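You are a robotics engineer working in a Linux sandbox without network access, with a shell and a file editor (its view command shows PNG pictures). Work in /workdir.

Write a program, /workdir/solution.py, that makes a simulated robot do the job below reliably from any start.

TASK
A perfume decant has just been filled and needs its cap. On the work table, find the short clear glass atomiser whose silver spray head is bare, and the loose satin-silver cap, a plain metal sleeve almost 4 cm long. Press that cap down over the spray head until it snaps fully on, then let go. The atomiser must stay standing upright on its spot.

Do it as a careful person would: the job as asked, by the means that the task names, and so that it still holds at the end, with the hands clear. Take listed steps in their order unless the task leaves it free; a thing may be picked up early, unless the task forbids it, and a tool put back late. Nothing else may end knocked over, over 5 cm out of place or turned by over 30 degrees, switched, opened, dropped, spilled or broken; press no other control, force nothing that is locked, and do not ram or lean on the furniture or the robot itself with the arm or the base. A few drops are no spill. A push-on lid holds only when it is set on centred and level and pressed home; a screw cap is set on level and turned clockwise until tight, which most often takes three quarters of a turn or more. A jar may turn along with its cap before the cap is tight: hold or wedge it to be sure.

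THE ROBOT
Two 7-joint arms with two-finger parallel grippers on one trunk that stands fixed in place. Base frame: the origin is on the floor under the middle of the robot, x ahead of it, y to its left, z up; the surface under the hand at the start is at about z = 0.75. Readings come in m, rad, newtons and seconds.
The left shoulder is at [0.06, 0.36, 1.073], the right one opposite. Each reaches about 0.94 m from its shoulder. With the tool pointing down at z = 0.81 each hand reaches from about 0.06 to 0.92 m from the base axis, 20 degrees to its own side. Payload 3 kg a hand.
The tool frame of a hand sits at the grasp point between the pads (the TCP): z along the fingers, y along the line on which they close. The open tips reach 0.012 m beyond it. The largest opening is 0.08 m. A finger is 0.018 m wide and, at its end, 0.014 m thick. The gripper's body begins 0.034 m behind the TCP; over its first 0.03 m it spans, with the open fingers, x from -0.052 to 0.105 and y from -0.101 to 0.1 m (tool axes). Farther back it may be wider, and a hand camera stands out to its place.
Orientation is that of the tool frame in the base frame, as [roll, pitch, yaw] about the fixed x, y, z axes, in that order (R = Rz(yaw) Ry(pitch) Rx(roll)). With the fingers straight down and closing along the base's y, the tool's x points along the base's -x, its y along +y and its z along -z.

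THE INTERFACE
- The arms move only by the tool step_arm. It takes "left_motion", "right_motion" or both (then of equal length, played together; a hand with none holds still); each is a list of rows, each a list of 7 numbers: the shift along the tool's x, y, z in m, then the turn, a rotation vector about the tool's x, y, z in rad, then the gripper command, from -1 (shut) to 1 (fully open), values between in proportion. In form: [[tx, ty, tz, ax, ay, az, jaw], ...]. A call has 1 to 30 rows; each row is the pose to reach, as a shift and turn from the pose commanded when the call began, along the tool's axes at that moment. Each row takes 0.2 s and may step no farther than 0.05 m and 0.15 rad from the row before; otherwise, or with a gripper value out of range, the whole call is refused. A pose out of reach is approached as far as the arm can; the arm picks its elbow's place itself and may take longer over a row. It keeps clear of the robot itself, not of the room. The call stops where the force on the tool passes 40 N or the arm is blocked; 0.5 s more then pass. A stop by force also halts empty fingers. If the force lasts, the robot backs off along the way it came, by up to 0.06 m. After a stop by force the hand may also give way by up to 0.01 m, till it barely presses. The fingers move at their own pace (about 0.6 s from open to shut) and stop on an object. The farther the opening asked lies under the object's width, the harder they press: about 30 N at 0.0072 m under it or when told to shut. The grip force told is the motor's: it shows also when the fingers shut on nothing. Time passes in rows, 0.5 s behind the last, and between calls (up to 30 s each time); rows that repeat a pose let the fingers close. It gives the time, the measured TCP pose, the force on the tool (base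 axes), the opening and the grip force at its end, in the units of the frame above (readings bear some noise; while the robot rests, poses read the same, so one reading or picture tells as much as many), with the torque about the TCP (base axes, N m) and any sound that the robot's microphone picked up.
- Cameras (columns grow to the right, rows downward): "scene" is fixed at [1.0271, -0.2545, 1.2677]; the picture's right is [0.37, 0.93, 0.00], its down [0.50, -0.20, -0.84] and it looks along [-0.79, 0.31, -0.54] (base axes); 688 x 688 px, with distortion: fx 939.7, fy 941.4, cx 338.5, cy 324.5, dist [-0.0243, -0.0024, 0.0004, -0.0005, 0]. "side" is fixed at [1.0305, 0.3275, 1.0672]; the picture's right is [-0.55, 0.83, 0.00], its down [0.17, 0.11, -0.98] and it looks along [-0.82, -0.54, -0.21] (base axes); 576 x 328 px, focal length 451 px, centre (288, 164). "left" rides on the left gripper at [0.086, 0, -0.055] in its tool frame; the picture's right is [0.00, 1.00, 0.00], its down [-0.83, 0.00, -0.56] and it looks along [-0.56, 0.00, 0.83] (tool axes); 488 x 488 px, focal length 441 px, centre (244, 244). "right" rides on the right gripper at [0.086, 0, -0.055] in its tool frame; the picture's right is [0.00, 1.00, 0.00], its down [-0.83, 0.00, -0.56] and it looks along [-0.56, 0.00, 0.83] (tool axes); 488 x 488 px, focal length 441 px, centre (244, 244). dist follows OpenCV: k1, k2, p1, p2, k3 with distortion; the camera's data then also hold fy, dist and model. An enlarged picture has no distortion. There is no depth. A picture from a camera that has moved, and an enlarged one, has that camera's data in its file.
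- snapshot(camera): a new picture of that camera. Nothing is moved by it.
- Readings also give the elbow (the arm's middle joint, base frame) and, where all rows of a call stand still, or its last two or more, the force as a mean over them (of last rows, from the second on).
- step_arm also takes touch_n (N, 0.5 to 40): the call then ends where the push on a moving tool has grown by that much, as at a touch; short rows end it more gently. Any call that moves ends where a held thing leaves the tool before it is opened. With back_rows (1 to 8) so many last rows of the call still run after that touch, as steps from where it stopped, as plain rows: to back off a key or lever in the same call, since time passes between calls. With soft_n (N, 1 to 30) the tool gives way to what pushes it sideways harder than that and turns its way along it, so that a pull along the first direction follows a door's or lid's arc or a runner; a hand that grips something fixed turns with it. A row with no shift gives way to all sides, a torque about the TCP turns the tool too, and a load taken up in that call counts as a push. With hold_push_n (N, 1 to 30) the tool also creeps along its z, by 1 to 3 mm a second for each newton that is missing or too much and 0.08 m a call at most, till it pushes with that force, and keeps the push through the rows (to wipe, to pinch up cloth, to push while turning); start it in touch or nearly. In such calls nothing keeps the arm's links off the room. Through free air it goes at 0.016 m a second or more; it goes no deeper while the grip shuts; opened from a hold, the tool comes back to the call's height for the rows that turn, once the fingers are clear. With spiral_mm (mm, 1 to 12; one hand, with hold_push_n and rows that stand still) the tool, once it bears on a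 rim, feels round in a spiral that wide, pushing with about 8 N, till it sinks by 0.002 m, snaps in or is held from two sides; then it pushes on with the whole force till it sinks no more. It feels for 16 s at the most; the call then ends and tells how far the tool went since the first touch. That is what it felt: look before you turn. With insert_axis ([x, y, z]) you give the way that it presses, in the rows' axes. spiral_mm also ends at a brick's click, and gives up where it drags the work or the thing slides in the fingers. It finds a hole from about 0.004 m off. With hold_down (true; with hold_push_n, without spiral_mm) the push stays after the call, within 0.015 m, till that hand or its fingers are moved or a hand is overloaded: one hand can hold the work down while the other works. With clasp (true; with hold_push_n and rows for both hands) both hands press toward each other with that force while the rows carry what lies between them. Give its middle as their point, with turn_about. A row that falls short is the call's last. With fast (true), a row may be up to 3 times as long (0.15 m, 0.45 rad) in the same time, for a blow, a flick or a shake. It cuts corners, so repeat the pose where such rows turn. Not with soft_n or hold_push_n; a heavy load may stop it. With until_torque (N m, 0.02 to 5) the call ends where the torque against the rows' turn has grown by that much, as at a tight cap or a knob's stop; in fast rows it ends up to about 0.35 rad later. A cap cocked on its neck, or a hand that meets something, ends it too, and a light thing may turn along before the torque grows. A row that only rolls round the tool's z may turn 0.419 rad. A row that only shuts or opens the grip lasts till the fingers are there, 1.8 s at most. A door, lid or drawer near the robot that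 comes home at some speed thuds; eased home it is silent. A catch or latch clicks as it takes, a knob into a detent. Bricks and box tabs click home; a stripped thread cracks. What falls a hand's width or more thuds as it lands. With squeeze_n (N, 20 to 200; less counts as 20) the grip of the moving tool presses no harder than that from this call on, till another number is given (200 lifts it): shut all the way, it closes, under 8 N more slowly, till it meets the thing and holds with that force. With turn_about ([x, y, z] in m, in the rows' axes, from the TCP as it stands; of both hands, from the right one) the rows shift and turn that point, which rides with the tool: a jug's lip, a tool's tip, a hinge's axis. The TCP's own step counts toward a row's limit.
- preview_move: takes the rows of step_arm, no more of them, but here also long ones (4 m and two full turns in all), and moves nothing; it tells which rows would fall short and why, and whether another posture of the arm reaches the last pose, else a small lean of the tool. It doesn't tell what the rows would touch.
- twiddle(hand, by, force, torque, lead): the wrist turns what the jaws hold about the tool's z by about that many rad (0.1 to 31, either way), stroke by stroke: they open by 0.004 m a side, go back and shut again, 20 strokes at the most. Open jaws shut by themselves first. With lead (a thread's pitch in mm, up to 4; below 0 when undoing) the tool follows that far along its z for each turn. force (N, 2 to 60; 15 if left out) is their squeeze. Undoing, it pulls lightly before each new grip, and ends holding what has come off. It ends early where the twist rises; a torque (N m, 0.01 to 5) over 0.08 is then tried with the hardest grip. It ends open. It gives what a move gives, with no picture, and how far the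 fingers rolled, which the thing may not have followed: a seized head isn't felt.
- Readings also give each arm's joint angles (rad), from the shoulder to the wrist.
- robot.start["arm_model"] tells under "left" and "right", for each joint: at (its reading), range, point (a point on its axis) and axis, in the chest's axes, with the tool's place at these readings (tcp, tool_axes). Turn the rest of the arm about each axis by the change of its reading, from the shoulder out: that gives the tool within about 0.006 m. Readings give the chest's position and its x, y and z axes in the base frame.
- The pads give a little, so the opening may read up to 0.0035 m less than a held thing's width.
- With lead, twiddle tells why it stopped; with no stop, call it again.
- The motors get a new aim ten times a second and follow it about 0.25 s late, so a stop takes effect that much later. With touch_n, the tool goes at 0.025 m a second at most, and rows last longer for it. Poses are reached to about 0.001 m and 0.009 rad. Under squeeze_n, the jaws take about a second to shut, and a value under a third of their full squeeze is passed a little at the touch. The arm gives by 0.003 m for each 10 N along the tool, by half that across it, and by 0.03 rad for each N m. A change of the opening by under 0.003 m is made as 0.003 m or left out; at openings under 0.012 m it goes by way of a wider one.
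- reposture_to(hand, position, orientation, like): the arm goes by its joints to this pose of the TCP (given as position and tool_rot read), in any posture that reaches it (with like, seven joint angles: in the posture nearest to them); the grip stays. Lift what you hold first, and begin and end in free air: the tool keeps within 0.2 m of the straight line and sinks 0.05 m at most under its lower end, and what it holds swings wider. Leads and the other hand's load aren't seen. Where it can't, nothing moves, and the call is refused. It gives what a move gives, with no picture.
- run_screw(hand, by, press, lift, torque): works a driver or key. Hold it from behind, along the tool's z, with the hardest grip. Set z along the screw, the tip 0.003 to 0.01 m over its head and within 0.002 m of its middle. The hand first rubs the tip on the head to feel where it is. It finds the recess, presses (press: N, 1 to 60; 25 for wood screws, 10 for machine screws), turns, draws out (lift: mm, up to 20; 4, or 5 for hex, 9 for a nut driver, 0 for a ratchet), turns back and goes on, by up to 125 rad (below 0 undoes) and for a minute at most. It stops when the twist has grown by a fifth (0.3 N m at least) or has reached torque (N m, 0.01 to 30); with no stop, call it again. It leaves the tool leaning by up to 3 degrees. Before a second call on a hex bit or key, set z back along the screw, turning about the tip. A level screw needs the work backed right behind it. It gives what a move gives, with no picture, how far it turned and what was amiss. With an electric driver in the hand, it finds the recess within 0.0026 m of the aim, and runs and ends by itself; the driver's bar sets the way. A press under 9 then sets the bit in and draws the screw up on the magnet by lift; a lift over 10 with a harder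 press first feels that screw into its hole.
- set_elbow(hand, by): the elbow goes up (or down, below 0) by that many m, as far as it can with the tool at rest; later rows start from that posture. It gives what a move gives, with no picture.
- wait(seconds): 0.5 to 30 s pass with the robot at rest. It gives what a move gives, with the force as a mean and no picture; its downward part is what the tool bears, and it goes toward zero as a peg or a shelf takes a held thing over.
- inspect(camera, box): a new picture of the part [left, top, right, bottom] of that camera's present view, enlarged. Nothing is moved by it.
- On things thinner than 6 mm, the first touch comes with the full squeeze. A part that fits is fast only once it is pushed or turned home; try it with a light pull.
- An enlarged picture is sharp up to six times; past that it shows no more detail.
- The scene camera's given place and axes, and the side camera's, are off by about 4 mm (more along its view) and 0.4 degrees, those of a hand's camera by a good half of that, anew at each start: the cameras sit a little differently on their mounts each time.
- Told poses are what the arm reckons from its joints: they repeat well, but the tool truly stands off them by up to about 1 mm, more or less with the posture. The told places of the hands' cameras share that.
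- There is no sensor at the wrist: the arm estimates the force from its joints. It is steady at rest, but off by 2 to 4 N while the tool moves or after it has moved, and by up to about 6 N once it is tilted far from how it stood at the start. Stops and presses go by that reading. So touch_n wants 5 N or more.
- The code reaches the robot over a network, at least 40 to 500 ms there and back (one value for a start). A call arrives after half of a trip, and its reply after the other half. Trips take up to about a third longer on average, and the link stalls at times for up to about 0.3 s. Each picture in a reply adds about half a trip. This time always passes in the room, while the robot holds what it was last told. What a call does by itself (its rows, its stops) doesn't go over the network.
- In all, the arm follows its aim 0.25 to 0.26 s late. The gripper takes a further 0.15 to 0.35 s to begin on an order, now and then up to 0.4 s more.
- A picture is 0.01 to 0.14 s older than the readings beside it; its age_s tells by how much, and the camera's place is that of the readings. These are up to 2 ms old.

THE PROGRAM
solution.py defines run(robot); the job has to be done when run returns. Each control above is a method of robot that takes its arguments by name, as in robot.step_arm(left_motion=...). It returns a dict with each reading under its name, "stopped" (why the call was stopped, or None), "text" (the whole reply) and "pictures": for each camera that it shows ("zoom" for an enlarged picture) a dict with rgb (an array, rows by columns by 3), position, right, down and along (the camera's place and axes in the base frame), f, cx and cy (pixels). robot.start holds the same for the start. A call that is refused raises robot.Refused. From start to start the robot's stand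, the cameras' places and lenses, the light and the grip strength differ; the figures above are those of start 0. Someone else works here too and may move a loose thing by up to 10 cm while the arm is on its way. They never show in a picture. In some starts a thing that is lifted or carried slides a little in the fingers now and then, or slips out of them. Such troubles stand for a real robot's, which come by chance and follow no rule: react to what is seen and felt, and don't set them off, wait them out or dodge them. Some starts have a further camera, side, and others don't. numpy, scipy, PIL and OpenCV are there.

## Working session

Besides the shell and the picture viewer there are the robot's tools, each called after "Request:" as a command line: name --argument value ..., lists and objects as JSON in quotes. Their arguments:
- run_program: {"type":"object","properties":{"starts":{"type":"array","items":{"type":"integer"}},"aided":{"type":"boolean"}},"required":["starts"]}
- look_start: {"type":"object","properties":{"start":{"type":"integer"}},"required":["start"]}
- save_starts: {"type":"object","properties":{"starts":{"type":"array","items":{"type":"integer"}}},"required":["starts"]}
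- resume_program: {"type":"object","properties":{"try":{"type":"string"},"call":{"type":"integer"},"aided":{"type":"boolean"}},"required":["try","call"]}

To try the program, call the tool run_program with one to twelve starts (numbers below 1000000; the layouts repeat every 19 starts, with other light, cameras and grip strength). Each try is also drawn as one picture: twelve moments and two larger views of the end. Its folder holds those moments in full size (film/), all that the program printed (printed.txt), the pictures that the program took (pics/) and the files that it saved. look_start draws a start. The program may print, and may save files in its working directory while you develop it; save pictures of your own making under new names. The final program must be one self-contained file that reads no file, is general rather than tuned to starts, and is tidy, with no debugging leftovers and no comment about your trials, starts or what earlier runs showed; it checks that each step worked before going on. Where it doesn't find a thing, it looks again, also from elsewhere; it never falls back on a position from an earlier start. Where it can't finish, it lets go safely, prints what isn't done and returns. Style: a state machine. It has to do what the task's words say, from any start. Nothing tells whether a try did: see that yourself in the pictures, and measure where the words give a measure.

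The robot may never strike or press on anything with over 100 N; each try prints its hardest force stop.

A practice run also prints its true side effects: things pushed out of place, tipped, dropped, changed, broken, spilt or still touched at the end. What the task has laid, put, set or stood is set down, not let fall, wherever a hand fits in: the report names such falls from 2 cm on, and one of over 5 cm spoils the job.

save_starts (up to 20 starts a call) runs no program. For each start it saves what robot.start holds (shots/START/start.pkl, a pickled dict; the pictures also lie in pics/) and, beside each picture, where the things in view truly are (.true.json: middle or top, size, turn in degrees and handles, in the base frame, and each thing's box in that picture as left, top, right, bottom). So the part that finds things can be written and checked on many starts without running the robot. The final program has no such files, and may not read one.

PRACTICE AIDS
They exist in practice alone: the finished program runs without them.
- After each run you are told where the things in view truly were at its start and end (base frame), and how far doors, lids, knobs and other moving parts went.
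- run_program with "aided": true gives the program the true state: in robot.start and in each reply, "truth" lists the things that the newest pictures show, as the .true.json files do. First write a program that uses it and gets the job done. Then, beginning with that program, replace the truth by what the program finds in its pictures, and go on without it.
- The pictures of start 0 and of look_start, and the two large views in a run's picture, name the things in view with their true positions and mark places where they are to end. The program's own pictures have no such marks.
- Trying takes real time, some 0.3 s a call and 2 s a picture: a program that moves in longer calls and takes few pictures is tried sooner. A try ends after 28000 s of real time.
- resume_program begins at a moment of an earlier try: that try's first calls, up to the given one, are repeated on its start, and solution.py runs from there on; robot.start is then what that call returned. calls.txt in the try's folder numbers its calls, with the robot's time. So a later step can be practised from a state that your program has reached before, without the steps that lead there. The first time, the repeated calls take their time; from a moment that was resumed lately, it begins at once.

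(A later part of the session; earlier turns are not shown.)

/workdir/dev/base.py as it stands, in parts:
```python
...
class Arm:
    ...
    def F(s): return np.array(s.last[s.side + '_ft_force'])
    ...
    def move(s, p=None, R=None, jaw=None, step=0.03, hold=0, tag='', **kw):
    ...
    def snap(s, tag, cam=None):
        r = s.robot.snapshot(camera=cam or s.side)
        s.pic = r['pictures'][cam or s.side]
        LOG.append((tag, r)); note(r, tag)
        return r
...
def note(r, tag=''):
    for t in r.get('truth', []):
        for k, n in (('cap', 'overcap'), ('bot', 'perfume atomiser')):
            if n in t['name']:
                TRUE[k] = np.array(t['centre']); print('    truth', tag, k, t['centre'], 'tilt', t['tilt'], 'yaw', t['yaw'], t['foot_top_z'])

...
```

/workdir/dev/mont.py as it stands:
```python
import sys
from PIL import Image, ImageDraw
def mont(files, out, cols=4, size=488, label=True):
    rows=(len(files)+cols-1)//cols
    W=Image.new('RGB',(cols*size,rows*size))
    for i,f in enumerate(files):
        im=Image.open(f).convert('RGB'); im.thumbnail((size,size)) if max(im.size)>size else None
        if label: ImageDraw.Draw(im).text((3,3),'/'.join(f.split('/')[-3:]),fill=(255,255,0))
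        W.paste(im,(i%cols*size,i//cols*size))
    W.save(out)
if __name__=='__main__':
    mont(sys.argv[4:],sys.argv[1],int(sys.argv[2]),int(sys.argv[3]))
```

```bash
cd /workdir; grep -v "^    truth.*bot" runs/005_start8/printed.txt | cut -c1-170 | tail -22; cat > dev/t5.py <<'E'
def run(robot):
    a = Arm(robot, 'left'); a.jaw = -1
    a.move(jaw=0.026 / 0.04 - 1, hold=1, tag='open')
    a.snap('o')
    for k in range(4):
        robot.wait(seconds=4)
        a.snap('w')
    r = robot.inspect(camera='left', box=[124, 248, 364, 488])
    r = robot.inspect(camera='scene', box=[180, 420, 330, 570])
E
cat dev/base.py dev/t5.py > solution.py
```

```text
    truth pre cap [0.62, 0.05, 0.768] tilt 0 yaw 90.0 [0.75, 0.786]
17.6 grip left p [0.6195 0.0493 0.7842] err_mm [-0.5 -0.7  0.2] rot_mrad [ 1.5927 -0.0013 -1.5927] F [ 0.8  0.6 -0.1] w 0.0159 37.4 
    truth grip cap [0.62, 0.05, 0.768] tilt 0 yaw 90.0 [0.75, 0.786]
19.3 lift left p [0.6192 0.0496 0.8739] err_mm [-0.8 -0.4 -0.1] rot_mrad [ 1.5942  1.9987 -1.5942] F [ 1.6  0.1 -0.4] w 0.0159 38.0 
    truth lift cap [0.62, 0.05, 0.858] tilt 0 yaw 90.0 [0.84, 0.876]
21.7 carry left p [ 0.6194 -0.0902  0.8749] err_mm [-0.6 -0.2 -0.1] rot_mrad [ 1.5942  1.9987 -1.5942] F [0.4 0.3 0. ] w 0.0159 38.3 
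    truth carry cap [0.62, -0.09, 0.859] tilt 0 yaw 90.0 [0.841, 0.877]
23.3 hover left p [ 0.6197 -0.0906  0.8608] err_mm [-0.3 -0.6 -0.2] rot_mrad [ 1.5927 -0.0013 -1.5927] F [ 0.8  0.1 -1. ] w 0.0159 38.5 
    truth hover cap [0.62, -0.09, 0.845] tilt 0 yaw 90.0 [0.827, 0.863]
27.6 slide left p [ 0.6195 -0.0908  0.8326] err_mm [-0.5 -0.8  3.6] rot_mrad [ 1.5927 -0.0013 -1.5927] F [0.2 0.9 0.6] w 0.0159 37.3 ["stopped in row 17 (left hand): the 
    truth slide cap [0.62, -0.09, 0.817] tilt 0 yaw 90.0 [0.799, 0.835]
29.2 press left p [ 0.6199 -0.0904  0.8325] err_mm [0.4 0.4 1.4] rot_mrad [0. 0. 0.] F [0.4 0.7 4. ] w 0.0159 38.4 
30.8 press left p [ 0.6202 -0.0906  0.8324] err_mm [0.7 0.2 2.8] rot_mrad [0. 0. 0.] F [0.4 1.  5.2] w 0.0159 37.5 
32.3 press left p [ 0.6201 -0.0909  0.8324] err_mm [ 0.6 -0.1  4.3] rot_mrad [-2.0032 -1.9968 -0.002 ] F [1.1 1.3 6.7] w 0.0159 38.3 
33.9 press left p [ 0.6203 -0.0909  0.8323] err_mm [ 0.8 -0.1  5.7] rot_mrad [-3.1901 -2.9949 -0.0048] F [-0.7  1.2  9.5] w 0.0159 38.6 
35.5 press left p [ 0.6205 -0.0908  0.8322] err_mm [1.  0.  7.1] rot_mrad [-3.1901 -2.9949 -0.0048] F [-0.7  1.3 10.9] w 0.0159 38.0 
37.0 press left p [ 0.6208 -0.0911  0.8314] err_mm [ 1.3 -0.3  7.8] rot_mrad [-1.0032 -1.9984 -0.001 ] F [-2.7  2.6 12.7] w 0.0159 37.5 ['heard: snap']
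    truth pressed cap [0.621, -0.09, 0.815] tilt 0 yaw 90.0 [0.797, 0.833]
38.0 ease left p [ 0.6206 -0.0909  0.8314] err_mm [ 1.1  -0.1   3.99] rot_mrad [-3.1901 -2.9949 -0.0048] F [-0.6  0.8  6.1] w 0.0159 38.1 
39.6  left p [ 0.6205 -0.0907  0.8315] err_mm [1.   0.1  4.09] rot_mrad [-3.1901 -2.9949 -0.0048] F [-0.7  1.2 -0.7] w 0.0479 0.0 
40.6  left p [ 0.6194 -0.0899  0.8769] err_mm [-0.1   0.9  -0.51] rot_mrad [-3.1901 -2.9949 -0.0048] F [ 0.7  1.3 -0.9] w 0.0479 0.1 
    truth end cap [0.621, -0.081, 0.816] tilt 0 yaw 91.0 [0.798, 0.834]
```

Request:
resume_program --try "006_start9" --call 77 --aided true

```text
start 9: the program ran to its end; ended at 109 s after 12 calls; force stops 0; side effects: none; picture: runs/008_start9/film.png
truly, at the start (base frame, m): spray pump middle [0.62, -0.04, 0.787], turned 90.0 degrees; short silver-capped atomiser button middle [0.62, -0.04, 0.817], slid to -0.0 (shut 0.0, open 0.003); short silver-capped perfume atomiser middle [0.62, -0.04, 0.777], turned 90.0 degrees; toner cap middle [0.851, -0.214, 0.918], turned 178.0 degrees; long satin overcap middle [0.62, 0.1, 0.768], turned 90.0 degrees; test tube middle [0.853, 0.217, 0.832], turned 90.0 degrees; test tube middle [0.852, 0.192, 0.832], turned 90.0 degrees; test tube middle [0.85, 0.167, 0.832], turned 90.0 degrees; test tube middle [0.848, 0.142, 0.832], turned 90.0 degrees; square sample cap middle [0.881, 0.19, 0.842], turned 86.0 degrees; test tube middle [0.846, 0.117, 0.832], turned 90.0 degrees; toner bottle middle [0.851, -0.214, 0.835], turned 178.0 degrees; wide sample cap middle [0.877, 0.14, 0.82], turned 90.0 degrees; test tube rack middle [0.863, 0.154, 0.786], turned 86.0 degrees; flacon cap middle [0.829, -0.129, 0.764], turned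 93.0 degrees; gold-capped sample vial middle [0.877, 0.14, 0.787], turned 90.0 degrees
truly, at the end (base frame, m): long satin overcap middle [0.62, -0.04, 0.816], turned 90.0 degrees; short silver-capped perfume atomiser middle [0.62, -0.04, 0.777], turned 90.0 degrees; flacon cap middle [0.829, -0.129, 0.764], turned 93.0 degrees; test tube middle [0.846, 0.117, 0.832], turned 90.0 degrees; black perfume flacon middle [0.886, -0.027, 0.764], turned 84.0 degrees; green perfume flacon middle [0.881, -0.126, 0.764], turned 93.0 degrees; toner bottle middle [0.851, -0.214, 0.835], turned 178.0 degrees; dropper cap middle [0.896, 0.049, 0.806], turned 125.0 degrees; test tube middle [0.848, 0.142, 0.832], turned 90.0 degrees; dropper bottle middle [0.896, 0.049, 0.785], turned 125.0 degrees; toner cap middle [0.851, -0.214, 0.918], turned 178.0 degrees; test tube middle [0.85, 0.167, 0.832], turned 90.0 degrees; wide sample cap middle [0.877, 0.14, 0.82], turned 90.0 degrees; test tube rack middle [0.863, 0.154, 0.786], turned 86.0 degrees; dropper cap middle [0.916, 0.084, 0.804], turned 120.0 degrees; dropper bottle middle [0.916, 0.084, 0.783], turned 120.0 degrees
truly, parts that move: short silver-capped atomiser button slides from 0 (shut) to 3 (open) mm: -0 at the start, -0 to -0 on the way, -0 at the end
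90.0 open left p [ 0.6193 -0.04    0.8263] err_mm [ 0.  -0.1  0. ] rot_mrad [-0.      0.     -2.1853] F [-0.1 -0.6  0.7] w 0.0263 0.1 
    truth o cap [0.62, -0.036, 0.816] tilt 4 yaw 90.0 [0.798, 0.835]
    truth o bot [0.619, -0.038, 0.778] tilt 4 yaw 90.0 [0.75, 0.806]
    truth w cap [0.62, -0.036, 0.816] tilt 4 yaw 90.0 [0.798, 0.835]
    truth w bot [0.62, -0.038, 0.778] tilt 4 yaw 90.0 [0.75, 0.806]
    truth w cap [0.62, -0.036, 0.816] tilt 3 yaw 90.0 [0.798, 0.835]
    truth w bot [0.62, -0.038, 0.778] tilt 3 yaw 90.0 [0.75, 0.806]
    truth w cap [0.62, -0.036, 0.816] tilt 3 yaw 90.0 [0.798, 0.835]
    truth w bot [0.62, -0.038, 0.778] tilt 3 yaw 90.0 [0.75, 0.806]
    truth w cap [0.62, -0.04, 0.816] tilt 0 yaw 90.0 [0.798, 0.834]
    truth w bot [0.62, -0.04, 0.777] tilt 0 yaw 90.0 [0.75, 0.805]
```

```bash
cd /workdir; cat > dev/t5.py <<'E'
def run(robot):
    a = Arm(robot, 'left'); a.jaw = -1
    a.move(a.cp + [0, -0.003, 0], jaw=0.023 / 0.04 - 1, hold=1, tag='open')
    a.snap('o')
    r = robot.inspect(camera='left', box=[124, 248, 364, 488])
    for k in range(2):
        a.move(a.cp + [0, 0, -0.002], step=0.001, hold=1, tag='down')
    a.snap('d')
    a.move(a.cp + [0, 0.003, 0], step=0.001, hold=1, tag='side')
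    a.snap('s')
E
sed -i "s/rot_mrad {[^}]*} //; s/for k, n in (('cap', 'overcap'), ('bot', 'perfume atomiser'))/for k, n in (('cap', 'overcap'),)/" dev/base.py
cat dev/base.py dev/t5.py > solution.py
```

```text
(no output)
```

Request:
resume_program --try "006_start9" --call 77 --aided true

```text
start 9: the program ran to its end; ended at 95 s after 8 calls; force stops 0; side effects: decant work overcap is still touched; picture: runs/009_start9/film.png
truly, at the start (base frame, m): spray pump middle [0.62, -0.04, 0.787], turned 90.0 degrees; short silver-capped atomiser button middle [0.62, -0.04, 0.817], slid to -0.0 (shut 0.0, open 0.003); short silver-capped perfume atomiser middle [0.62, -0.04, 0.777], turned 90.0 degrees; toner cap middle [0.851, -0.214, 0.918], turned 178.0 degrees; long satin overcap middle [0.62, 0.1, 0.768], turned 90.0 degrees; test tube middle [0.853, 0.217, 0.832], turned 90.0 degrees; test tube middle [0.852, 0.192, 0.832], turned 90.0 degrees; test tube middle [0.85, 0.167, 0.832], turned 90.0 degrees; test tube middle [0.848, 0.142, 0.832], turned 90.0 degrees; square sample cap middle [0.881, 0.19, 0.842], turned 86.0 degrees; test tube middle [0.846, 0.117, 0.832], turned 90.0 degrees; toner bottle middle [0.851, -0.214, 0.835], turned 178.0 degrees; wide sample cap middle [0.877, 0.14, 0.82], turned 90.0 degrees; test tube rack middle [0.863, 0.154, 0.786], turned 86.0 degrees; flacon cap middle [0.829, -0.129, 0.764], turned 93.0 degrees; gold-capped sample vial middle [0.877, 0.14, 0.787], turned 90.0 degrees
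truly, at the end (base frame, m): long satin overcap middle [0.62, -0.038, 0.816], turned 90.0 degrees; short silver-capped perfume atomiser middle [0.62, -0.04, 0.778], turned 90.0 degrees; flacon cap middle [0.829, -0.129, 0.764], turned 93.0 degrees; test tube middle [0.846, 0.117, 0.832], turned 90.0 degrees; black perfume flacon middle [0.886, -0.027, 0.764], turned 84.0 degrees; green perfume flacon middle [0.881, -0.126, 0.764], turned 93.0 degrees; toner bottle middle [0.851, -0.214, 0.835], turned 178.0 degrees; dropper cap middle [0.896, 0.049, 0.806], turned 125.0 degrees; test tube middle [0.848, 0.142, 0.832], turned 90.0 degrees; dropper bottle middle [0.896, 0.049, 0.785], turned 125.0 degrees; toner cap middle [0.851, -0.214, 0.918], turned 178.0 degrees; test tube middle [0.85, 0.167, 0.832], turned 90.0 degrees; wide sample cap middle [0.877, 0.14, 0.82], turned 90.0 degrees; test tube rack middle [0.863, 0.154, 0.786], turned 86.0 degrees; dropper cap middle [0.916, 0.084, 0.804], turned 120.0 degrees; dropper bottle middle [0.916, 0.084, 0.783], turned 120.0 degrees
truly, parts that move: short silver-capped atomiser button slides from 0 (shut) to 3 (open) mm: -0 at the start, -0 to -0 on the way, -0 at the end
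90.2 open left p [ 0.6195 -0.0429  0.8266] err_mm [0.2 0.  0.3] F [0.1 0.8 0.9] w 0.0233 0.1 
    truth o cap [0.62, -0.04, 0.816] tilt 2 yaw 90.0 [0.798, 0.834]
91.8 down left p [ 0.6198 -0.0438  0.8264] err_mm [ 0.5 -0.9  2.1] F [-0.2  0.7  4.2] w 0.0233 0.1 
93.2 down left p [ 0.62   -0.0439  0.8262] err_mm [ 0.7 -1.   3.9] F [0.  0.2 7.8] w 0.0233 0.0 
    truth d cap [0.62, -0.04, 0.816] tilt 1 yaw 90.0 [0.797, 0.834]
94.9 side left p [ 0.6201 -0.0405  0.826 ] err_mm [ 0.8 -0.6  3.7] F [ 0.  -1.   8.4] w 0.0233 0.2 
    truth s cap [0.62, -0.038, 0.816] tilt 3 yaw 90.0 [0.797, 0.834]
```

```bash
cd /workdir; ls runs/009_start9/pics runs/008_start9/pics; python3 dev/mont.py /tmp/a.png 3 600 runs/009_start9/pics/*zoom.png runs/008_start9/pics/*zoom.png
```

```text
runs/008_start9/pics:
095_left.json
095_left.png
098_left.json
098_left.png
100_left.json
100_left.png
103_left.json
103_left.png
105_left.json
105_left.png
106_zoom.json
106_zoom.png
107_zoom.json
107_zoom.png

runs/009_start9/pics:
095_left.json
095_left.png
096_zoom.json
096_zoom.png
100_left.json
100_left.png
102_left.json
102_left.png
```

View /tmp/a.png

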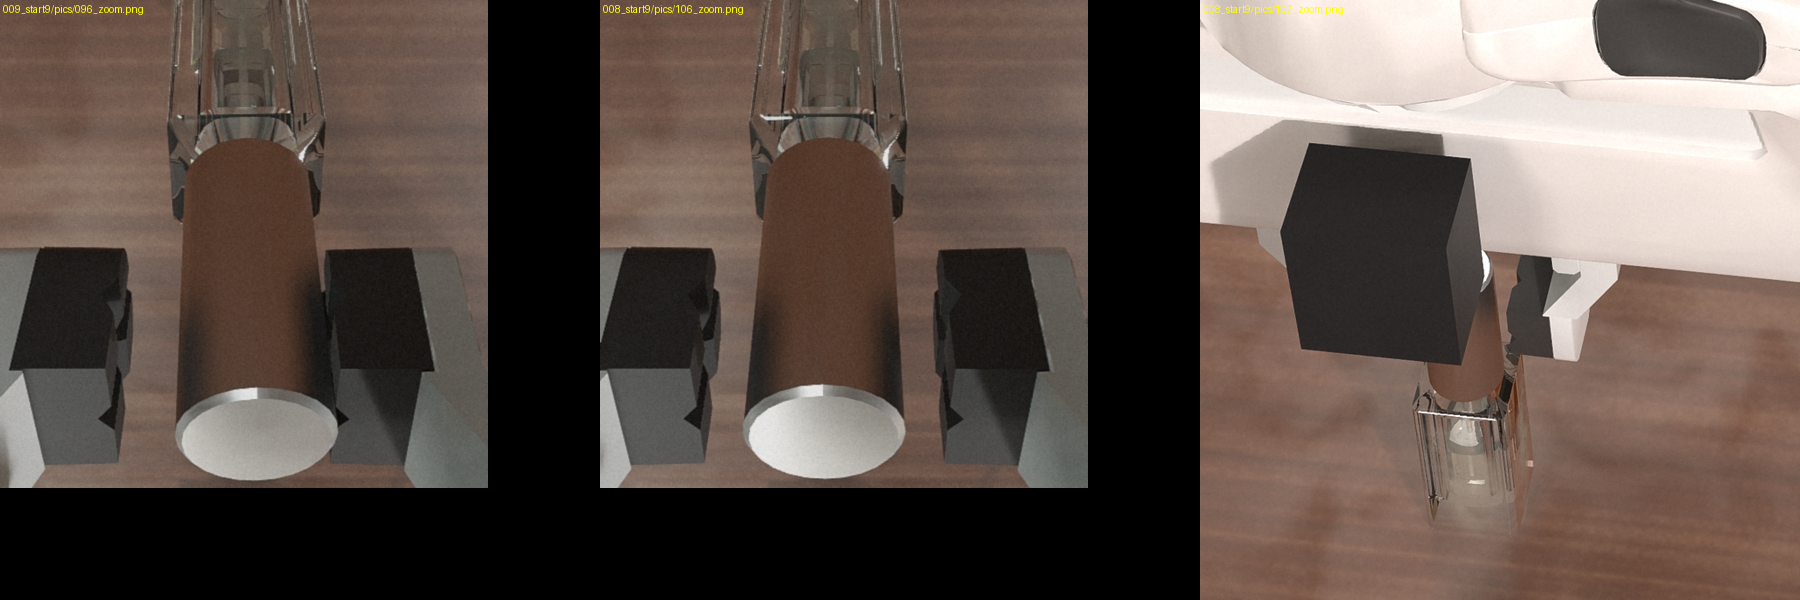

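```bash
cd /workdir; grep -n "" runs/006_start9/calls.txt | sed -n 40,50p; cat > dev/t5.py <<'E'
def run(robot):
    a = Arm(robot, 'left'); a.jaw = -1
    def test(tag):
        a.move(jaw=0.025 / 0.04 - 1, hold=1, tag=tag)
        a.snap('o')
    test('open')
    a.move(jaw=-1, tag='shut'); test('again')
    a.move(jaw=0.0155 / 0.04 - 1, tag='light'); test('again')
    a.move(jaw=-1, tag='shut')
    a.move(R=a.cR @ Rot.from_euler('z', 0.1).as_matrix(), tag='roll'); test('again')
E
cat dev/base.py dev/t5.py > solution.py
```

```text
40:40 44.8 s inspect
41:41 47.6 s step_arm
42:42 47.7 s inspect
43:43 50.0 s step_arm
44:44 50.1 s inspect
45:45 51.1 s step_arm
46:46 52.5 s step_arm
47:47 52.6 s inspect
48:48 54.7 s step_arm
49:49 54.7 s inspect
50:50 57.0 s step_arm
```

Request:
resume_program --try "006_start9" --call 77 --aided true

```text
start 9: the program ran to its end; ended at 99 s after 12 calls; force stops 0; side effects: decant work overcap is still touched; picture: runs/010_start9/film.png
truly, at the start (base frame, m): spray pump middle [0.62, -0.04, 0.787], turned 90.0 degrees; short silver-capped atomiser button middle [0.62, -0.04, 0.817], slid to -0.0 (shut 0.0, open 0.003); short silver-capped perfume atomiser middle [0.62, -0.04, 0.777], turned 90.0 degrees; toner cap middle [0.851, -0.214, 0.918], turned 178.0 degrees; long satin overcap middle [0.62, 0.1, 0.768], turned 90.0 degrees; test tube middle [0.853, 0.217, 0.832], turned 90.0 degrees; test tube middle [0.852, 0.192, 0.832], turned 90.0 degrees; test tube middle [0.85, 0.167, 0.832], turned 90.0 degrees; test tube middle [0.848, 0.142, 0.832], turned 90.0 degrees; square sample cap middle [0.881, 0.19, 0.842], turned 86.0 degrees; test tube middle [0.846, 0.117, 0.832], turned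 90.0 degrees; toner bottle middle [0.851, -0.214, 0.835], turned 178.0 degrees; wide sample cap middle [0.877, 0.14, 0.82], turned 90.0 degrees; test tube rack middle [0.863, 0.154, 0.786], turned 86.0 degrees; flacon cap middle [0.829, -0.129, 0.764], turned 93.0 degrees; gold-capped sample vial middle [0.877, 0.14, 0.787], turned 90.0 degrees
truly, at the end (base frame, m): long satin overcap middle [0.62, -0.036, 0.816], turned 84.0 degrees; short silver-capped perfume atomiser middle [0.62, -0.038, 0.778], turned 84.0 degrees; flacon cap middle [0.829, -0.129, 0.764], turned 93.0 degrees; test tube middle [0.846, 0.117, 0.832], turned 90.0 degrees; black perfume flacon middle [0.886, -0.027, 0.764], turned 84.0 degrees; green perfume flacon middle [0.881, -0.126, 0.764], turned 93.0 degrees; toner bottle middle [0.851, -0.214, 0.835], turned 178.0 degrees; dropper cap middle [0.896, 0.049, 0.806], turned 125.0 degrees; test tube middle [0.848, 0.142, 0.832], turned 90.0 degrees; dropper bottle middle [0.896, 0.049, 0.785], turned 125.0 degrees; toner cap middle [0.851, -0.214, 0.918], turned 178.0 degrees; test tube middle [0.85, 0.167, 0.832], turned 90.0 degrees; wide sample cap middle [0.877, 0.14, 0.82], turned 90.0 degrees; test tube rack middle [0.863, 0.154, 0.786], turned 86.0 degrees; dropper cap middle [0.916, 0.084, 0.804], turned 120.0 degrees; dropper bottle middle [0.916, 0.084, 0.783], turned 120.0 degrees
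truly, parts that move: short silver-capped atomiser button slides from 0 (shut) to 3 (open) mm: -0 at the start, -0 to -0 on the way, -0 at the end
90.0 open left p [ 0.6193 -0.04    0.8263] err_mm [ 0.  -0.1  0. ] F [-0.1 -0.6  0.7] w 0.0252 0.1 
    truth o cap [0.62, -0.036, 0.816] tilt 4 yaw 90.0 [0.798, 0.835]
91.4 shut left p [ 0.6192 -0.04    0.8263] err_mm [-0.1 -0.1  0. ] F [-0.1 -0.8  0.9] w 0.0163 24.2 
92.8 again left p [ 0.6192 -0.04    0.8262] err_mm [-0.1 -0.1 -0.1] F [ 0.  -0.6  3.2] w 0.0255 0.0 
    truth o cap [0.62, -0.036, 0.816] tilt 3 yaw 90.0 [0.798, 0.834]
93.9 light left p [ 0.6194 -0.0399  0.8263] err_mm [0.1 0.  0. ] F [-0.1 -0.8  1. ] w 0.0166 17.8 
95.0 again left p [ 0.6194 -0.04    0.8263] err_mm [ 0.1 -0.1  0. ] F [-0.2 -0.7  0.7] w 0.0244 0.1 
    truth o cap [0.62, -0.037, 0.816] tilt 3 yaw 90.0 [0.798, 0.834]
96.3 shut left p [ 0.6194 -0.04    0.8263] err_mm [ 0.1 -0.1  0. ] F [-0.2 -0.6  0.7] w 0.0163 23.9 
97.1 roll left p [ 0.6195 -0.0397  0.8263] err_mm [0.2 0.2 0. ] F [-1.1 -0.2  1.2] w 0.0163 24.0 
99.0 again left p [ 0.6195 -0.0396  0.8263] err_mm [0.2 0.3 0. ] F [-0.8 -0.2  1.3] w 0.0255 0.0 
    truth o cap [0.62, -0.036, 0.816] tilt 3 yaw 84.0 [0.798, 0.834]
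```

```bash
cd /workdir; cat > dev/t5.py <<'E'
def run(robot):
    a = Arm(robot, 'left'); a.jaw = -1
    a.move(jaw=0.025 / 0.04 - 1, hold=1, tag='open')
    a.snap('o')
E
cat dev/base.py dev/t5.py > solution.py
```

```text
(no output)
```

Request:
resume_program --try "006_start9" --call 67 --aided true

```text
start 9: the program ran to its end; ended at 74 s after 2 calls; force stops 0; side effects: none; picture: runs/011_start9/film.png
truly, at the start (base frame, m): spray pump middle [0.62, -0.04, 0.787], turned 90.0 degrees; short silver-capped atomiser button middle [0.62, -0.04, 0.817], slid to -0.0 (shut 0.0, open 0.003); short silver-capped perfume atomiser middle [0.62, -0.04, 0.777], turned 90.0 degrees; toner cap middle [0.851, -0.214, 0.918], turned 178.0 degrees; long satin overcap middle [0.62, 0.1, 0.768], turned 90.0 degrees; test tube middle [0.853, 0.217, 0.832], turned 90.0 degrees; test tube middle [0.852, 0.192, 0.832], turned 90.0 degrees; test tube middle [0.85, 0.167, 0.832], turned 90.0 degrees; test tube middle [0.848, 0.142, 0.832], turned 90.0 degrees; square sample cap middle [0.881, 0.19, 0.842], turned 86.0 degrees; test tube middle [0.846, 0.117, 0.832], turned 90.0 degrees; toner bottle middle [0.851, -0.214, 0.835], turned 178.0 degrees; wide sample cap middle [0.877, 0.14, 0.82], turned 90.0 degrees; test tube rack middle [0.863, 0.154, 0.786], turned 86.0 degrees; flacon cap middle [0.829, -0.129, 0.764], turned 93.0 degrees; gold-capped sample vial middle [0.877, 0.14, 0.787], turned 90.0 degrees
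truly, at the end (base frame, m): spray pump middle [0.62, -0.039, 0.787], turned 90.0 degrees; long satin overcap middle [0.62, -0.037, 0.818], turned 90.0 degrees; short silver-capped atomiser button middle [0.62, -0.039, 0.817], slid to -0.0 (shut 0.0, open 0.003); short silver-capped perfume atomiser middle [0.62, -0.04, 0.778], turned 90.0 degrees; flacon cap middle [0.829, -0.129, 0.764], turned 93.0 degrees; test tube middle [0.846, 0.117, 0.832], turned 90.0 degrees; black perfume flacon middle [0.886, -0.027, 0.764], turned 84.0 degrees; green perfume flacon middle [0.881, -0.126, 0.764], turned 93.0 degrees; toner bottle middle [0.851, -0.214, 0.835], turned 178.0 degrees; dropper cap middle [0.896, 0.049, 0.806], turned 125.0 degrees; test tube middle [0.848, 0.142, 0.832], turned 90.0 degrees; dropper bottle middle [0.896, 0.049, 0.785], turned 125.0 degrees; toner cap middle [0.851, -0.214, 0.918], turned 178.0 degrees; test tube middle [0.85, 0.167, 0.832], turned 90.0 degrees; wide sample cap middle [0.877, 0.14, 0.82], turned 90.0 degrees; test tube rack middle [0.863, 0.154, 0.786], turned 86.0 degrees
truly, parts that move: short silver-capped atomiser button slides from 0 (shut) to 3 (open) mm: -0 at the start, -0 to -0 on the way, -0 at the end
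73.9 open left p [ 0.6199 -0.0401  0.8274] err_mm [-0.2  0.4 -0.1] F [ 0.6 -0.6  1.4] w 0.0252 0.1 
    truth o cap [0.62, -0.037, 0.818] tilt 7 yaw 90.0 [0.799, 0.837]
```

Request:
resume_program --try "006_start9" --call 46 --aided true

```text
start 9: the program ran to its end; ended at 54 s after 2 calls; force stops 0; side effects: decant work overcap is still touched; picture: runs/012_start9/film.png
truly, at the start (base frame, m): spray pump middle [0.62, -0.04, 0.787], turned 90.0 degrees; short silver-capped atomiser button middle [0.62, -0.04, 0.817], slid to -0.0 (shut 0.0, open 0.003); short silver-capped perfume atomiser middle [0.62, -0.04, 0.777], turned 90.0 degrees; toner cap middle [0.851, -0.214, 0.918], turned 178.0 degrees; long satin overcap middle [0.62, 0.1, 0.768], turned 90.0 degrees; test tube middle [0.853, 0.217, 0.832], turned 90.0 degrees; test tube middle [0.852, 0.192, 0.832], turned 90.0 degrees; test tube middle [0.85, 0.167, 0.832], turned 90.0 degrees; test tube middle [0.848, 0.142, 0.832], turned 90.0 degrees; square sample cap middle [0.881, 0.19, 0.842], turned 86.0 degrees; test tube middle [0.846, 0.117, 0.832], turned 90.0 degrees; toner bottle middle [0.851, -0.214, 0.835], turned 178.0 degrees; wide sample cap middle [0.877, 0.14, 0.82], turned 90.0 degrees; test tube rack middle [0.863, 0.154, 0.786], turned 86.0 degrees; flacon cap middle [0.829, -0.129, 0.764], turned 93.0 degrees; gold-capped sample vial middle [0.877, 0.14, 0.787], turned 90.0 degrees
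truly, at the end (base frame, m): spray pump middle [0.62, -0.04, 0.787], turned 90.0 degrees; long satin overcap middle [0.62, 0.104, 0.768], turned 90.0 degrees; short silver-capped perfume atomiser middle [0.62, -0.04, 0.777], turned 90.0 degrees; short silver-capped atomiser button middle [0.62, -0.04, 0.817], slid to -0.0 (shut 0.0, open 0.003); test tube middle [0.846, 0.117, 0.832], turned 90.0 degrees; test tube middle [0.848, 0.142, 0.832], turned 90.0 degrees; test tube middle [0.85, 0.167, 0.832], turned 90.0 degrees; test tube rack middle [0.863, 0.154, 0.786], turned 86.0 degrees; test tube middle [0.852, 0.192, 0.832], turned 90.0 degrees; wide sample cap middle [0.877, 0.14, 0.82], turned 90.0 degrees; test tube middle [0.853, 0.217, 0.832], turned 90.0 degrees; dropper bottle middle [0.896, 0.049, 0.785], turned 125.0 degrees; square sample cap middle [0.881, 0.19, 0.842], turned 86.0 degrees; dropper cap middle [0.896, 0.049, 0.806], turned 125.0 degrees; dropper bottle middle [0.916, 0.084, 0.783], turned 120.0 degrees; dropper cap middle [0.916, 0.084, 0.804], turned 120.0 degrees
truly, parts that move: short silver-capped atomiser button slides from 0 (shut) to 3 (open) mm: -0 at the start, -0 to -0 on the way, -0 at the end
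53.9 open left p [0.6198 0.1    0.7788] err_mm [0.1 0.  0. ] F [1.1 0.  1.3] w 0.0252 0.1 
    truth o cap [0.62, 0.104, 0.768] tilt 2 yaw 90.0 [0.75, 0.787]
```

```bash
cd /workdir; cat > dev/t5.py <<'E'
def run(robot):
    a = Arm(robot, 'left'); a.jaw = 0.048 / 0.04 - 1
    def test():
        a.move(jaw=0.025 / 0.04 - 1, hold=1, tag='open')
        a.snap('o')
    a.move(jaw=0.0205 / 0.04 - 1, tag='near')
    a.move(jaw=0.016 / 0.04 - 1, tag='touch')
    a.move(jaw=-1, tag='shut')
    test()
    a.move(jaw=-1, tag='shut from 25')
    test()
    a.move(jaw=0.048 / 0.04 - 1, tag='wide')
    a.move(jaw=-1, tag='shut from 48')
    test()
E
cat dev/base.py dev/t5.py > solution.py
```

```text
(no output)
```

Request:
resume_program --try "006_start9" --call 45 --aided true

```text
start 9: the program ran to its end; ended at 64 s after 12 calls; force stops 0; side effects: none; picture: runs/013_start9/film.png
truly, at the start (base frame, m): spray pump middle [0.62, -0.04, 0.787], turned 90.0 degrees; short silver-capped atomiser button middle [0.62, -0.04, 0.817], slid to -0.0 (shut 0.0, open 0.003); short silver-capped perfume atomiser middle [0.62, -0.04, 0.777], turned 90.0 degrees; toner cap middle [0.851, -0.214, 0.918], turned 178.0 degrees; long satin overcap middle [0.62, 0.1, 0.768], turned 90.0 degrees; test tube middle [0.853, 0.217, 0.832], turned 90.0 degrees; test tube middle [0.852, 0.192, 0.832], turned 90.0 degrees; test tube middle [0.85, 0.167, 0.832], turned 90.0 degrees; test tube middle [0.848, 0.142, 0.832], turned 90.0 degrees; square sample cap middle [0.881, 0.19, 0.842], turned 86.0 degrees; test tube middle [0.846, 0.117, 0.832], turned 90.0 degrees; toner bottle middle [0.851, -0.214, 0.835], turned 178.0 degrees; wide sample cap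 middle [0.877, 0.14, 0.82], turned 90.0 degrees; test tube rack middle [0.863, 0.154, 0.786], turned 86.0 degrees; flacon cap middle [0.829, -0.129, 0.764], turned 93.0 degrees; gold-capped sample vial middle [0.877, 0.14, 0.787], turned 90.0 degrees
truly, at the end (base frame, m): spray pump middle [0.62, -0.04, 0.787], turned 90.0 degrees; long satin overcap middle [0.62, 0.1, 0.768], turned 90.0 degrees; short silver-capped perfume atomiser middle [0.62, -0.04, 0.777], turned 90.0 degrees; short silver-capped atomiser button middle [0.62, -0.04, 0.817], slid to -0.0 (shut 0.0, open 0.003); test tube middle [0.846, 0.117, 0.832], turned 90.0 degrees; test tube middle [0.848, 0.142, 0.832], turned 90.0 degrees; test tube middle [0.85, 0.167, 0.832], turned 90.0 degrees; test tube rack middle [0.863, 0.154, 0.786], turned 86.0 degrees; test tube middle [0.852, 0.192, 0.832], turned 90.0 degrees; wide sample cap middle [0.877, 0.14, 0.82], turned 90.0 degrees; test tube middle [0.853, 0.217, 0.832], turned 90.0 degrees; dropper bottle middle [0.896, 0.049, 0.785], turned 125.0 degrees; square sample cap middle [0.881, 0.19, 0.842], turned 86.0 degrees; dropper cap middle [0.896, 0.049, 0.806], turned 125.0 degrees; dropper bottle middle [0.916, 0.084, 0.783], turned 120.0 degrees; dropper cap middle [0.916, 0.084, 0.804], turned 120.0 degrees
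truly, parts that move: short silver-capped atomiser button slides from 0 (shut) to 3 (open) mm: -0 at the start, -0 to -0 on the way, -0 at the end
52.3 near left p [0.6197 0.1    0.7789] err_mm [0. 0. 0.] F [ 1.  -0.1  1.4] w 0.02 0.1 
53.6 touch left p [0.6195 0.0999 0.7783] err_mm [-0.2 -0.1 -0.6] F [0.2 0.  0.6] w 0.0166 14.6 
54.9 shut left p [0.6195 0.0998 0.7783] err_mm [-0.2 -0.2 -0.6] F [0.3 0.1 0.6] w 0.0166 23.9 
56.2 open left p [0.6195 0.0998 0.7784] err_mm [-0.2 -0.2 -0.5] F [0.2 0.1 0.6] w 0.0244 0.2 
    truth o cap [0.62, 0.1, 0.768] tilt 0 yaw 90.0 [0.75, 0.786]
57.6 shut from 25 left p [0.6195 0.0999 0.7783] err_mm [-0.2 -0.1 -0.6] F [0.3 0.1 0.6] w 0.0166 23.8 
58.9 open left p [0.6195 0.0998 0.7783] err_mm [-0.2 -0.2 -0.6] F [0.2 0.1 0.6] w 0.0244 0.1 
    truth o cap [0.62, 0.1, 0.768] tilt 0 yaw 90.0 [0.75, 0.786]
60.2 wide left p [0.6195 0.0999 0.7783] err_mm [-0.2 -0.1 -0.6] F [0.2 0.1 0.6] w 0.0485 0.0 
62.1 shut from 48 left p [0.6195 0.0999 0.7783] err_mm [-0.2 -0.1 -0.6] F [0.2 0.1 0.8] w 0.0166 24.5 
63.8 open left p [0.6195 0.0999 0.7783] err_mm [-0.2 -0.1 -0.6] F [0.2 0.1 0.9] w 0.0244 0.0 
    truth o cap [0.62, 0.1, 0.768] tilt 0 yaw 90.0 [0.75, 0.786]
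```

```bash
cd /workdir; cat > dev/t5.py <<'E'
def run(robot):
    a = Arm(robot, 'left'); a.jaw = -1
    c = a.cp.copy(); R0 = a.cR
    a.move(c + [0, -0.004, 0], jaw=0.025 / 0.04 - 1, hold=1, tag='open')
    base = a.cp.copy()
    pivot = c + [0, 0.0085, 0]
    def roll(ang, dz, tag):
        T = Rot.from_euler('z', ang).as_matrix()
        a.move(pivot + T @ (base - pivot) + [0, 0, dz], T @ R0, step=0.001, hold=1, tag=tag)
    roll(0, -0.003, 'down')
    for ang in (0.15, 0.3, 0, -0.3, 0):
        roll(ang, -0.003, f'roll{ang}')
        a.snap('r')
    roll(0, 0, 'up')
    a.move(c, step=0.001, hold=1, tag='centre')
    a.snap('s')
E
cat dev/base.py dev/t5.py > solution.py
```

```text
(no output)
```

Request:
resume_program --try "006_start9" --call 77 --aided true

```text
start 9: the program ran to its end; ended at 103 s after 15 calls; force stops 0; side effects: decant work overcap is still touched; picture: runs/014_start9/film.png
truly, at the start (base frame, m): spray pump middle [0.62, -0.04, 0.787], turned 90.0 degrees; short silver-capped atomiser button middle [0.62, -0.04, 0.817], slid to -0.0 (shut 0.0, open 0.003); short silver-capped perfume atomiser middle [0.62, -0.04, 0.777], turned 90.0 degrees; toner cap middle [0.851, -0.214, 0.918], turned 178.0 degrees; long satin overcap middle [0.62, 0.1, 0.768], turned 90.0 degrees; test tube middle [0.853, 0.217, 0.832], turned 90.0 degrees; test tube middle [0.852, 0.192, 0.832], turned 90.0 degrees; test tube middle [0.85, 0.167, 0.832], turned 90.0 degrees; test tube middle [0.848, 0.142, 0.832], turned 90.0 degrees; square sample cap middle [0.881, 0.19, 0.842], turned 86.0 degrees; test tube middle [0.846, 0.117, 0.832], turned 90.0 degrees; toner bottle middle [0.851, -0.214, 0.835], turned 178.0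 degrees; wide sample cap middle [0.877, 0.14, 0.82], turned 90.0 degrees; test tube rack middle [0.863, 0.154, 0.786], turned 86.0 degrees; flacon cap middle [0.829, -0.129, 0.764], turned 93.0 degrees; gold-capped sample vial middle [0.877, 0.14, 0.787], turned 90.0 degrees
truly, at the end (base frame, m): long satin overcap middle [0.622, -0.044, 0.816], turned 96.0 degrees; short silver-capped perfume atomiser middle [0.622, -0.044, 0.778], turned 98.0 degrees; flacon cap middle [0.829, -0.129, 0.764], turned 93.0 degrees; test tube middle [0.846, 0.117, 0.832], turned 90.0 degrees; black perfume flacon middle [0.886, -0.027, 0.764], turned 84.0 degrees; green perfume flacon middle [0.881, -0.126, 0.764], turned 93.0 degrees; toner bottle middle [0.851, -0.214, 0.835], turned 178.0 degrees; dropper cap middle [0.896, 0.049, 0.806], turned 125.0 degrees; test tube middle [0.848, 0.142, 0.832], turned 90.0 degrees; dropper bottle middle [0.896, 0.049, 0.785], turned 125.0 degrees; toner cap middle [0.851, -0.214, 0.918], turned 178.0 degrees; test tube middle [0.85, 0.167, 0.832], turned 90.0 degrees; wide sample cap middle [0.877, 0.14, 0.82], turned 90.0 degrees; test tube rack middle [0.863, 0.154, 0.786], turned 86.0 degrees; dropper cap middle [0.916, 0.084, 0.804], turned 120.0 degrees; dropper bottle middle [0.916, 0.084, 0.783], turned 120.0 degrees
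truly, parts that move: short silver-capped atomiser button slides from 0 (shut) to 3 (open) mm: -0 at the start, -0 to -0 on the way, -0 at the end
90.2 open left p [ 0.6197 -0.044   0.8265] err_mm [ 0.4 -0.1  0.2] F [0.2 1.  0.7] w 0.0252 0.1 
91.7 down left p [ 0.6199 -0.0444  0.8263] err_mm [ 0.6 -0.5  3. ] F [0.2 1.  6.2] w 0.0252 0.1 
92.9 roll0.15 left p [ 0.6219 -0.0443  0.8262] err_mm [ 0.732  -0.5404  2.9   ] F [-0.7  0.6  6.4] w 0.0252 0.1 
    truth r cap [0.622, -0.041, 0.816] tilt 3 yaw 98.0 [0.797, 0.834]
94.2 roll0.3 left p [ 0.6241 -0.0433  0.8261] err_mm [1.106  0.0417 2.8   ] F [-1.3 -0.1  7. ] w 0.0255 0.6 
    truth r cap [0.623, -0.04, 0.816] tilt 4 yaw 107.0 [0.797, 0.835]
95.9 roll0 left p [ 0.6191 -0.044   0.8232] err_mm [-0.2 -0.1 -0.1] F [0.6 0.  1.3] w 0.0252 0.0 
    truth r cap [0.622, -0.044, 0.816] tilt 0 yaw 96.0 [0.798, 0.834]
97.7 roll-0.3 left p [ 0.6164 -0.0432  0.8233] err_mm [0.794  0.1417 0.    ] F [-1.  -0.3  2.3] w 0.0252 0.1 
    truth r cap [0.622, -0.044, 0.816] tilt 0 yaw 96.0 [0.798, 0.834]
99.4 roll0 left p [ 0.6201 -0.044   0.8231] err_mm [ 0.8 -0.1 -0.2] F [-1.1  0.   0.6] w 0.0252 0.1 
    truth r cap [0.622, -0.044, 0.816] tilt 0 yaw 96.0 [0.798, 0.834]
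101.1 up left p [ 0.6199 -0.0441  0.8259] err_mm [ 0.6 -0.2 -0.4] F [-0.9  0.  -0.1] w 0.0252 0.1 
102.6 centre left p [ 0.6195 -0.0396  0.826 ] err_mm [ 0.2  0.3 -0.3] F [-0.2 -0.3  0.4] w 0.0252 0.1 
    truth s cap [0.622, -0.044, 0.816] tilt 0 yaw 96.0 [0.798, 0.834]
```

```bash
cd /workdir; cat > dev/t5.py <<'E'
def run(robot):
    a = Arm(robot, 'left'); a.jaw = -1
    c = a.cp.copy(); R0 = a.cR
    a.move(c + [0, -0.004, 0], jaw=0.025 / 0.04 - 1, hold=1, tag='open')
    for k in range(8):
        a.move(a.cp + [0, 0, -0.0015], step=0.0005, hold=1, tag='down')
        if k > 1 and a.F[2] < 3: break
    a.move(c + [0, -0.004, 0], step=0.002, hold=1, tag='up')
    a.move(c, step=0.001, hold=1, tag='centre')
    a.snap('s')
E
cat dev/base.py dev/t5.py > solution.py
```

```text
(no output)
```

Request:
resume_program --try "006_start9" --call 77 --aided true

```text
start 9: the program ran to its end; ended at 105 s after 12 calls; force stops 0; side effects: none; picture: runs/015_start9/film.png
truly, at the start (base frame, m): spray pump middle [0.62, -0.04, 0.787], turned 90.0 degrees; short silver-capped atomiser button middle [0.62, -0.04, 0.817], slid to -0.0 (shut 0.0, open 0.003); short silver-capped perfume atomiser middle [0.62, -0.04, 0.777], turned 90.0 degrees; toner cap middle [0.851, -0.214, 0.918], turned 178.0 degrees; long satin overcap middle [0.62, 0.1, 0.768], turned 90.0 degrees; test tube middle [0.853, 0.217, 0.832], turned 90.0 degrees; test tube middle [0.852, 0.192, 0.832], turned 90.0 degrees; test tube middle [0.85, 0.167, 0.832], turned 90.0 degrees; test tube middle [0.848, 0.142, 0.832], turned 90.0 degrees; square sample cap middle [0.881, 0.19, 0.842], turned 86.0 degrees; test tube middle [0.846, 0.117, 0.832], turned 90.0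 degrees; toner bottle middle [0.851, -0.214, 0.835], turned 178.0 degrees; wide sample cap middle [0.877, 0.14, 0.82], turned 90.0 degrees; test tube rack middle [0.863, 0.154, 0.786], turned 86.0 degrees; flacon cap middle [0.829, -0.129, 0.764], turned 93.0 degrees; gold-capped sample vial middle [0.877, 0.14, 0.787], turned 90.0 degrees
truly, at the end (base frame, m): long satin overcap middle [0.621, -0.043, 0.816], turned 90.0 degrees; short silver-capped perfume atomiser middle [0.621, -0.043, 0.777], turned 90.0 degrees; flacon cap middle [0.829, -0.129, 0.764], turned 93.0 degrees; test tube middle [0.846, 0.117, 0.832], turned 90.0 degrees; black perfume flacon middle [0.886, -0.027, 0.764], turned 84.0 degrees; green perfume flacon middle [0.881, -0.126, 0.764], turned 93.0 degrees; toner bottle middle [0.851, -0.214, 0.835], turned 178.0 degrees; dropper cap middle [0.896, 0.049, 0.806], turned 125.0 degrees; test tube middle [0.848, 0.142, 0.832], turned 90.0 degrees; dropper bottle middle [0.896, 0.049, 0.785], turned 125.0 degrees; toner cap middle [0.851, -0.214, 0.918], turned 178.0 degrees; test tube middle [0.85, 0.167, 0.832], turned 90.0 degrees; wide sample cap middle [0.877, 0.14, 0.82], turned 90.0 degrees; test tube rack middle [0.863, 0.154, 0.786], turned 86.0 degrees; dropper cap middle [0.916, 0.084, 0.804], turned 120.0 degrees; dropper bottle middle [0.916, 0.084, 0.783], turned 120.0 degrees
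truly, parts that move: short silver-capped atomiser button slides from 0 (shut) to 3 (open) mm: -0 at the start, -0 to -0 on the way, -0 at the end
90.2 open left p [ 0.6197 -0.044   0.8265] err_mm [ 0.4 -0.1  0.2] F [0.2 1.  0.7] w 0.0252 0.1 
91.5 down left p [ 0.6199 -0.0444  0.8264] err_mm [ 0.6 -0.5  1.6] F [-0.4  1.1  4.3] w 0.0252 0.1 
92.9 down left p [ 0.6196 -0.0445  0.8262] err_mm [ 0.3 -0.6  2.9] F [0.2 0.8 6. ] w 0.0252 0.0 
94.3 down left p [ 0.62   -0.0455  0.8259] err_mm [ 0.7 -1.6  4.1] F [0.3 0.4 9.2] w 0.0252 0.0 
95.7 down left p [ 0.6208 -0.0456  0.826 ] err_mm [ 1.5 -1.7  5.7] F [-0.5  0.1 10.9] w 0.0252 0.1 
97.0 down left p [ 0.6208 -0.0454  0.826 ] err_mm [ 1.5 -1.5  7.2] F [-0.2 -0.1 12.7] w 0.0252 0.1 
98.4 down left p [ 0.6209 -0.0456  0.8259] err_mm [ 1.6 -1.7  8.6] F [-0.2 -0.2 15.8] w 0.0252 0.0 
99.8 down left p [ 0.6214 -0.0453  0.8258] err_mm [ 2.1 -1.4 10. ] F [-0.7 -0.3 17.5] w 0.0252 0.0 
101.2 down left p [ 0.6195 -0.0441  0.814 ] err_mm [ 0.2 -0.2 -0.3] F [0.1 0.  0.8] w 0.0252 0.0 
103.2 up left p [ 0.6192 -0.0439  0.826 ] err_mm [-0.1 -0.  -0.3] F [-0.1  0.8 -0.5] w 0.0252 0.1 
104.8 centre left p [ 0.6194 -0.0397  0.8257] err_mm [ 0.1  0.2 -0.6] F [-0.3 -0.1  0.2] w 0.0252 0.1 
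    truth s cap [0.621, -0.043, 0.816] tilt 0 yaw 90.0 [0.798, 0.834]
```

```bash
cd /workdir; cat > dev/t5.py <<'E'
def run(robot):
    a = Arm(robot, 'left'); a.jaw = -1
    c = a.cp.copy(); R0 = a.cR
    a.move(c + [0, -0.004, 0], jaw=0.025 / 0.04 - 1, hold=1, tag='open')
    base = a.cp.copy()
    pivot = c + [0, 0.0085, 0]
    def tilt(ang, dz, tag):
        T = Rot.from_euler('x', ang).as_matrix()
        a.move(pivot + T @ (base - pivot) + [0, 0, dz], T @ R0, step=0.001, hold=1, tag=tag)
    tilt(0, -0.003, 'down')
    for ang in (0.05, 0.1, 0.15, 0.2):
        tilt(ang, -0.003, f'tilt{ang}')
        a.snap('r')
    tilt(0, -0.003, 'back')
    tilt(0, 0, 'up')
    a.move(c, step=0.001, hold=1, tag='centre')
    a.snap('s')
E
cat dev/base.py dev/t5.py > solution.py
```

```text
(no output)
```

Request:
resume_program --try "006_start9" --call 77 --aided true

```text
start 9: the program ran to its end; ended at 101 s after 14 calls; force stops 0; side effects: none; picture: runs/016_start9/film.png
truly, at the start (base frame, m): spray pump middle [0.62, -0.04, 0.787], turned 90.0 degrees; short silver-capped atomiser button middle [0.62, -0.04, 0.817], slid to -0.0 (shut 0.0, open 0.003); short silver-capped perfume atomiser middle [0.62, -0.04, 0.777], turned 90.0 degrees; toner cap middle [0.851, -0.214, 0.918], turned 178.0 degrees; long satin overcap middle [0.62, 0.1, 0.768], turned 90.0 degrees; test tube middle [0.853, 0.217, 0.832], turned 90.0 degrees; test tube middle [0.852, 0.192, 0.832], turned 90.0 degrees; test tube middle [0.85, 0.167, 0.832], turned 90.0 degrees; test tube middle [0.848, 0.142, 0.832], turned 90.0 degrees; square sample cap middle [0.881, 0.19, 0.842], turned 86.0 degrees; test tube middle [0.846, 0.117, 0.832], turned 90.0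 degrees; toner bottle middle [0.851, -0.214, 0.835], turned 178.0 degrees; wide sample cap middle [0.877, 0.14, 0.82], turned 90.0 degrees; test tube rack middle [0.863, 0.154, 0.786], turned 86.0 degrees; flacon cap middle [0.829, -0.129, 0.764], turned 93.0 degrees; gold-capped sample vial middle [0.877, 0.14, 0.787], turned 90.0 degrees
truly, at the end (base frame, m): long satin overcap middle [0.62, -0.043, 0.816], turned 90.0 degrees; short silver-capped perfume atomiser middle [0.62, -0.043, 0.777], turned 90.0 degrees; flacon cap middle [0.829, -0.129, 0.764], turned 93.0 degrees; test tube middle [0.846, 0.117, 0.832], turned 90.0 degrees; black perfume flacon middle [0.886, -0.027, 0.764], turned 84.0 degrees; green perfume flacon middle [0.881, -0.126, 0.764], turned 93.0 degrees; toner bottle middle [0.851, -0.214, 0.835], turned 178.0 degrees; dropper cap middle [0.896, 0.049, 0.806], turned 125.0 degrees; test tube middle [0.848, 0.142, 0.832], turned 90.0 degrees; dropper bottle middle [0.896, 0.049, 0.785], turned 125.0 degrees; toner cap middle [0.851, -0.214, 0.918], turned 178.0 degrees; test tube middle [0.85, 0.167, 0.832], turned 90.0 degrees; wide sample cap middle [0.877, 0.14, 0.82], turned 90.0 degrees; test tube rack middle [0.863, 0.154, 0.786], turned 86.0 degrees; dropper cap middle [0.916, 0.084, 0.804], turned 120.0 degrees; dropper bottle middle [0.916, 0.084, 0.783], turned 120.0 degrees
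truly, parts that move: short silver-capped atomiser button slides from 0 (shut) to 3 (open) mm: -0 at the start, -0 to -0 on the way, -0 at the end
90.2 open left p [ 0.6197 -0.044   0.8265] err_mm [ 0.4 -0.1  0.2] F [0.2 1.  0.7] w 0.0252 0.1 
91.7 down left p [ 0.6199 -0.0444  0.8263] err_mm [ 0.6 -0.5  3. ] F [0.2 1.  6.2] w 0.0252 0.1 
92.7 tilt0.05 left p [ 0.6203 -0.044   0.8256] err_mm [ 1.     -0.1156  2.9247] F [-0.5 -0.1  6.4] w 0.0255 0.1 
    truth r cap [0.621, -0.041, 0.816] tilt 3 yaw 90.0 [0.797, 0.834]
93.8 tilt0.1 left p [ 0.6201 -0.0444  0.8248] err_mm [ 0.8    -0.5624  2.7479] F [0.2 0.1 7. ] w 0.0255 0.4 
    truth r cap [0.62, -0.041, 0.816] tilt 2 yaw 90.0 [0.797, 0.834]
94.9 tilt0.15 left p [ 0.6199 -0.044   0.8243] err_mm [ 0.6    -0.2404  2.868 ] F [0.7 0.2 6.6] w 0.0255 0.3 
    truth r cap [0.62, -0.041, 0.816] tilt 2 yaw 90.0 [0.797, 0.834]
96.2 tilt0.2 left p [ 0.6194 -0.0433  0.8208] err_mm [ 0.1     0.3508 -0.0166] F [ 1.1 -0.3  1.5] w 0.0252 0.1 
    truth r cap [0.62, -0.043, 0.816] tilt 0 yaw 90.0 [0.798, 0.834]
97.7 back left p [ 0.6194 -0.0441  0.8232] err_mm [ 0.1 -0.2 -0.1] F [-0.9  0.   1.4] w 0.0252 0.1 
99.3 up left p [ 0.6193 -0.044   0.8259] err_mm [ 0.  -0.1 -0.4] F [-0.8  0.1  0.9] w 0.0252 0.1 
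100.9 centre left p [ 0.6194 -0.04    0.8263] err_mm [ 0.1 -0.1  0. ] F [-0.9 -0.4  1.7] w 0.0252 0.1 
    truth s cap [0.62, -0.043, 0.816] tilt 0 yaw 90.0 [0.798, 0.834]
```

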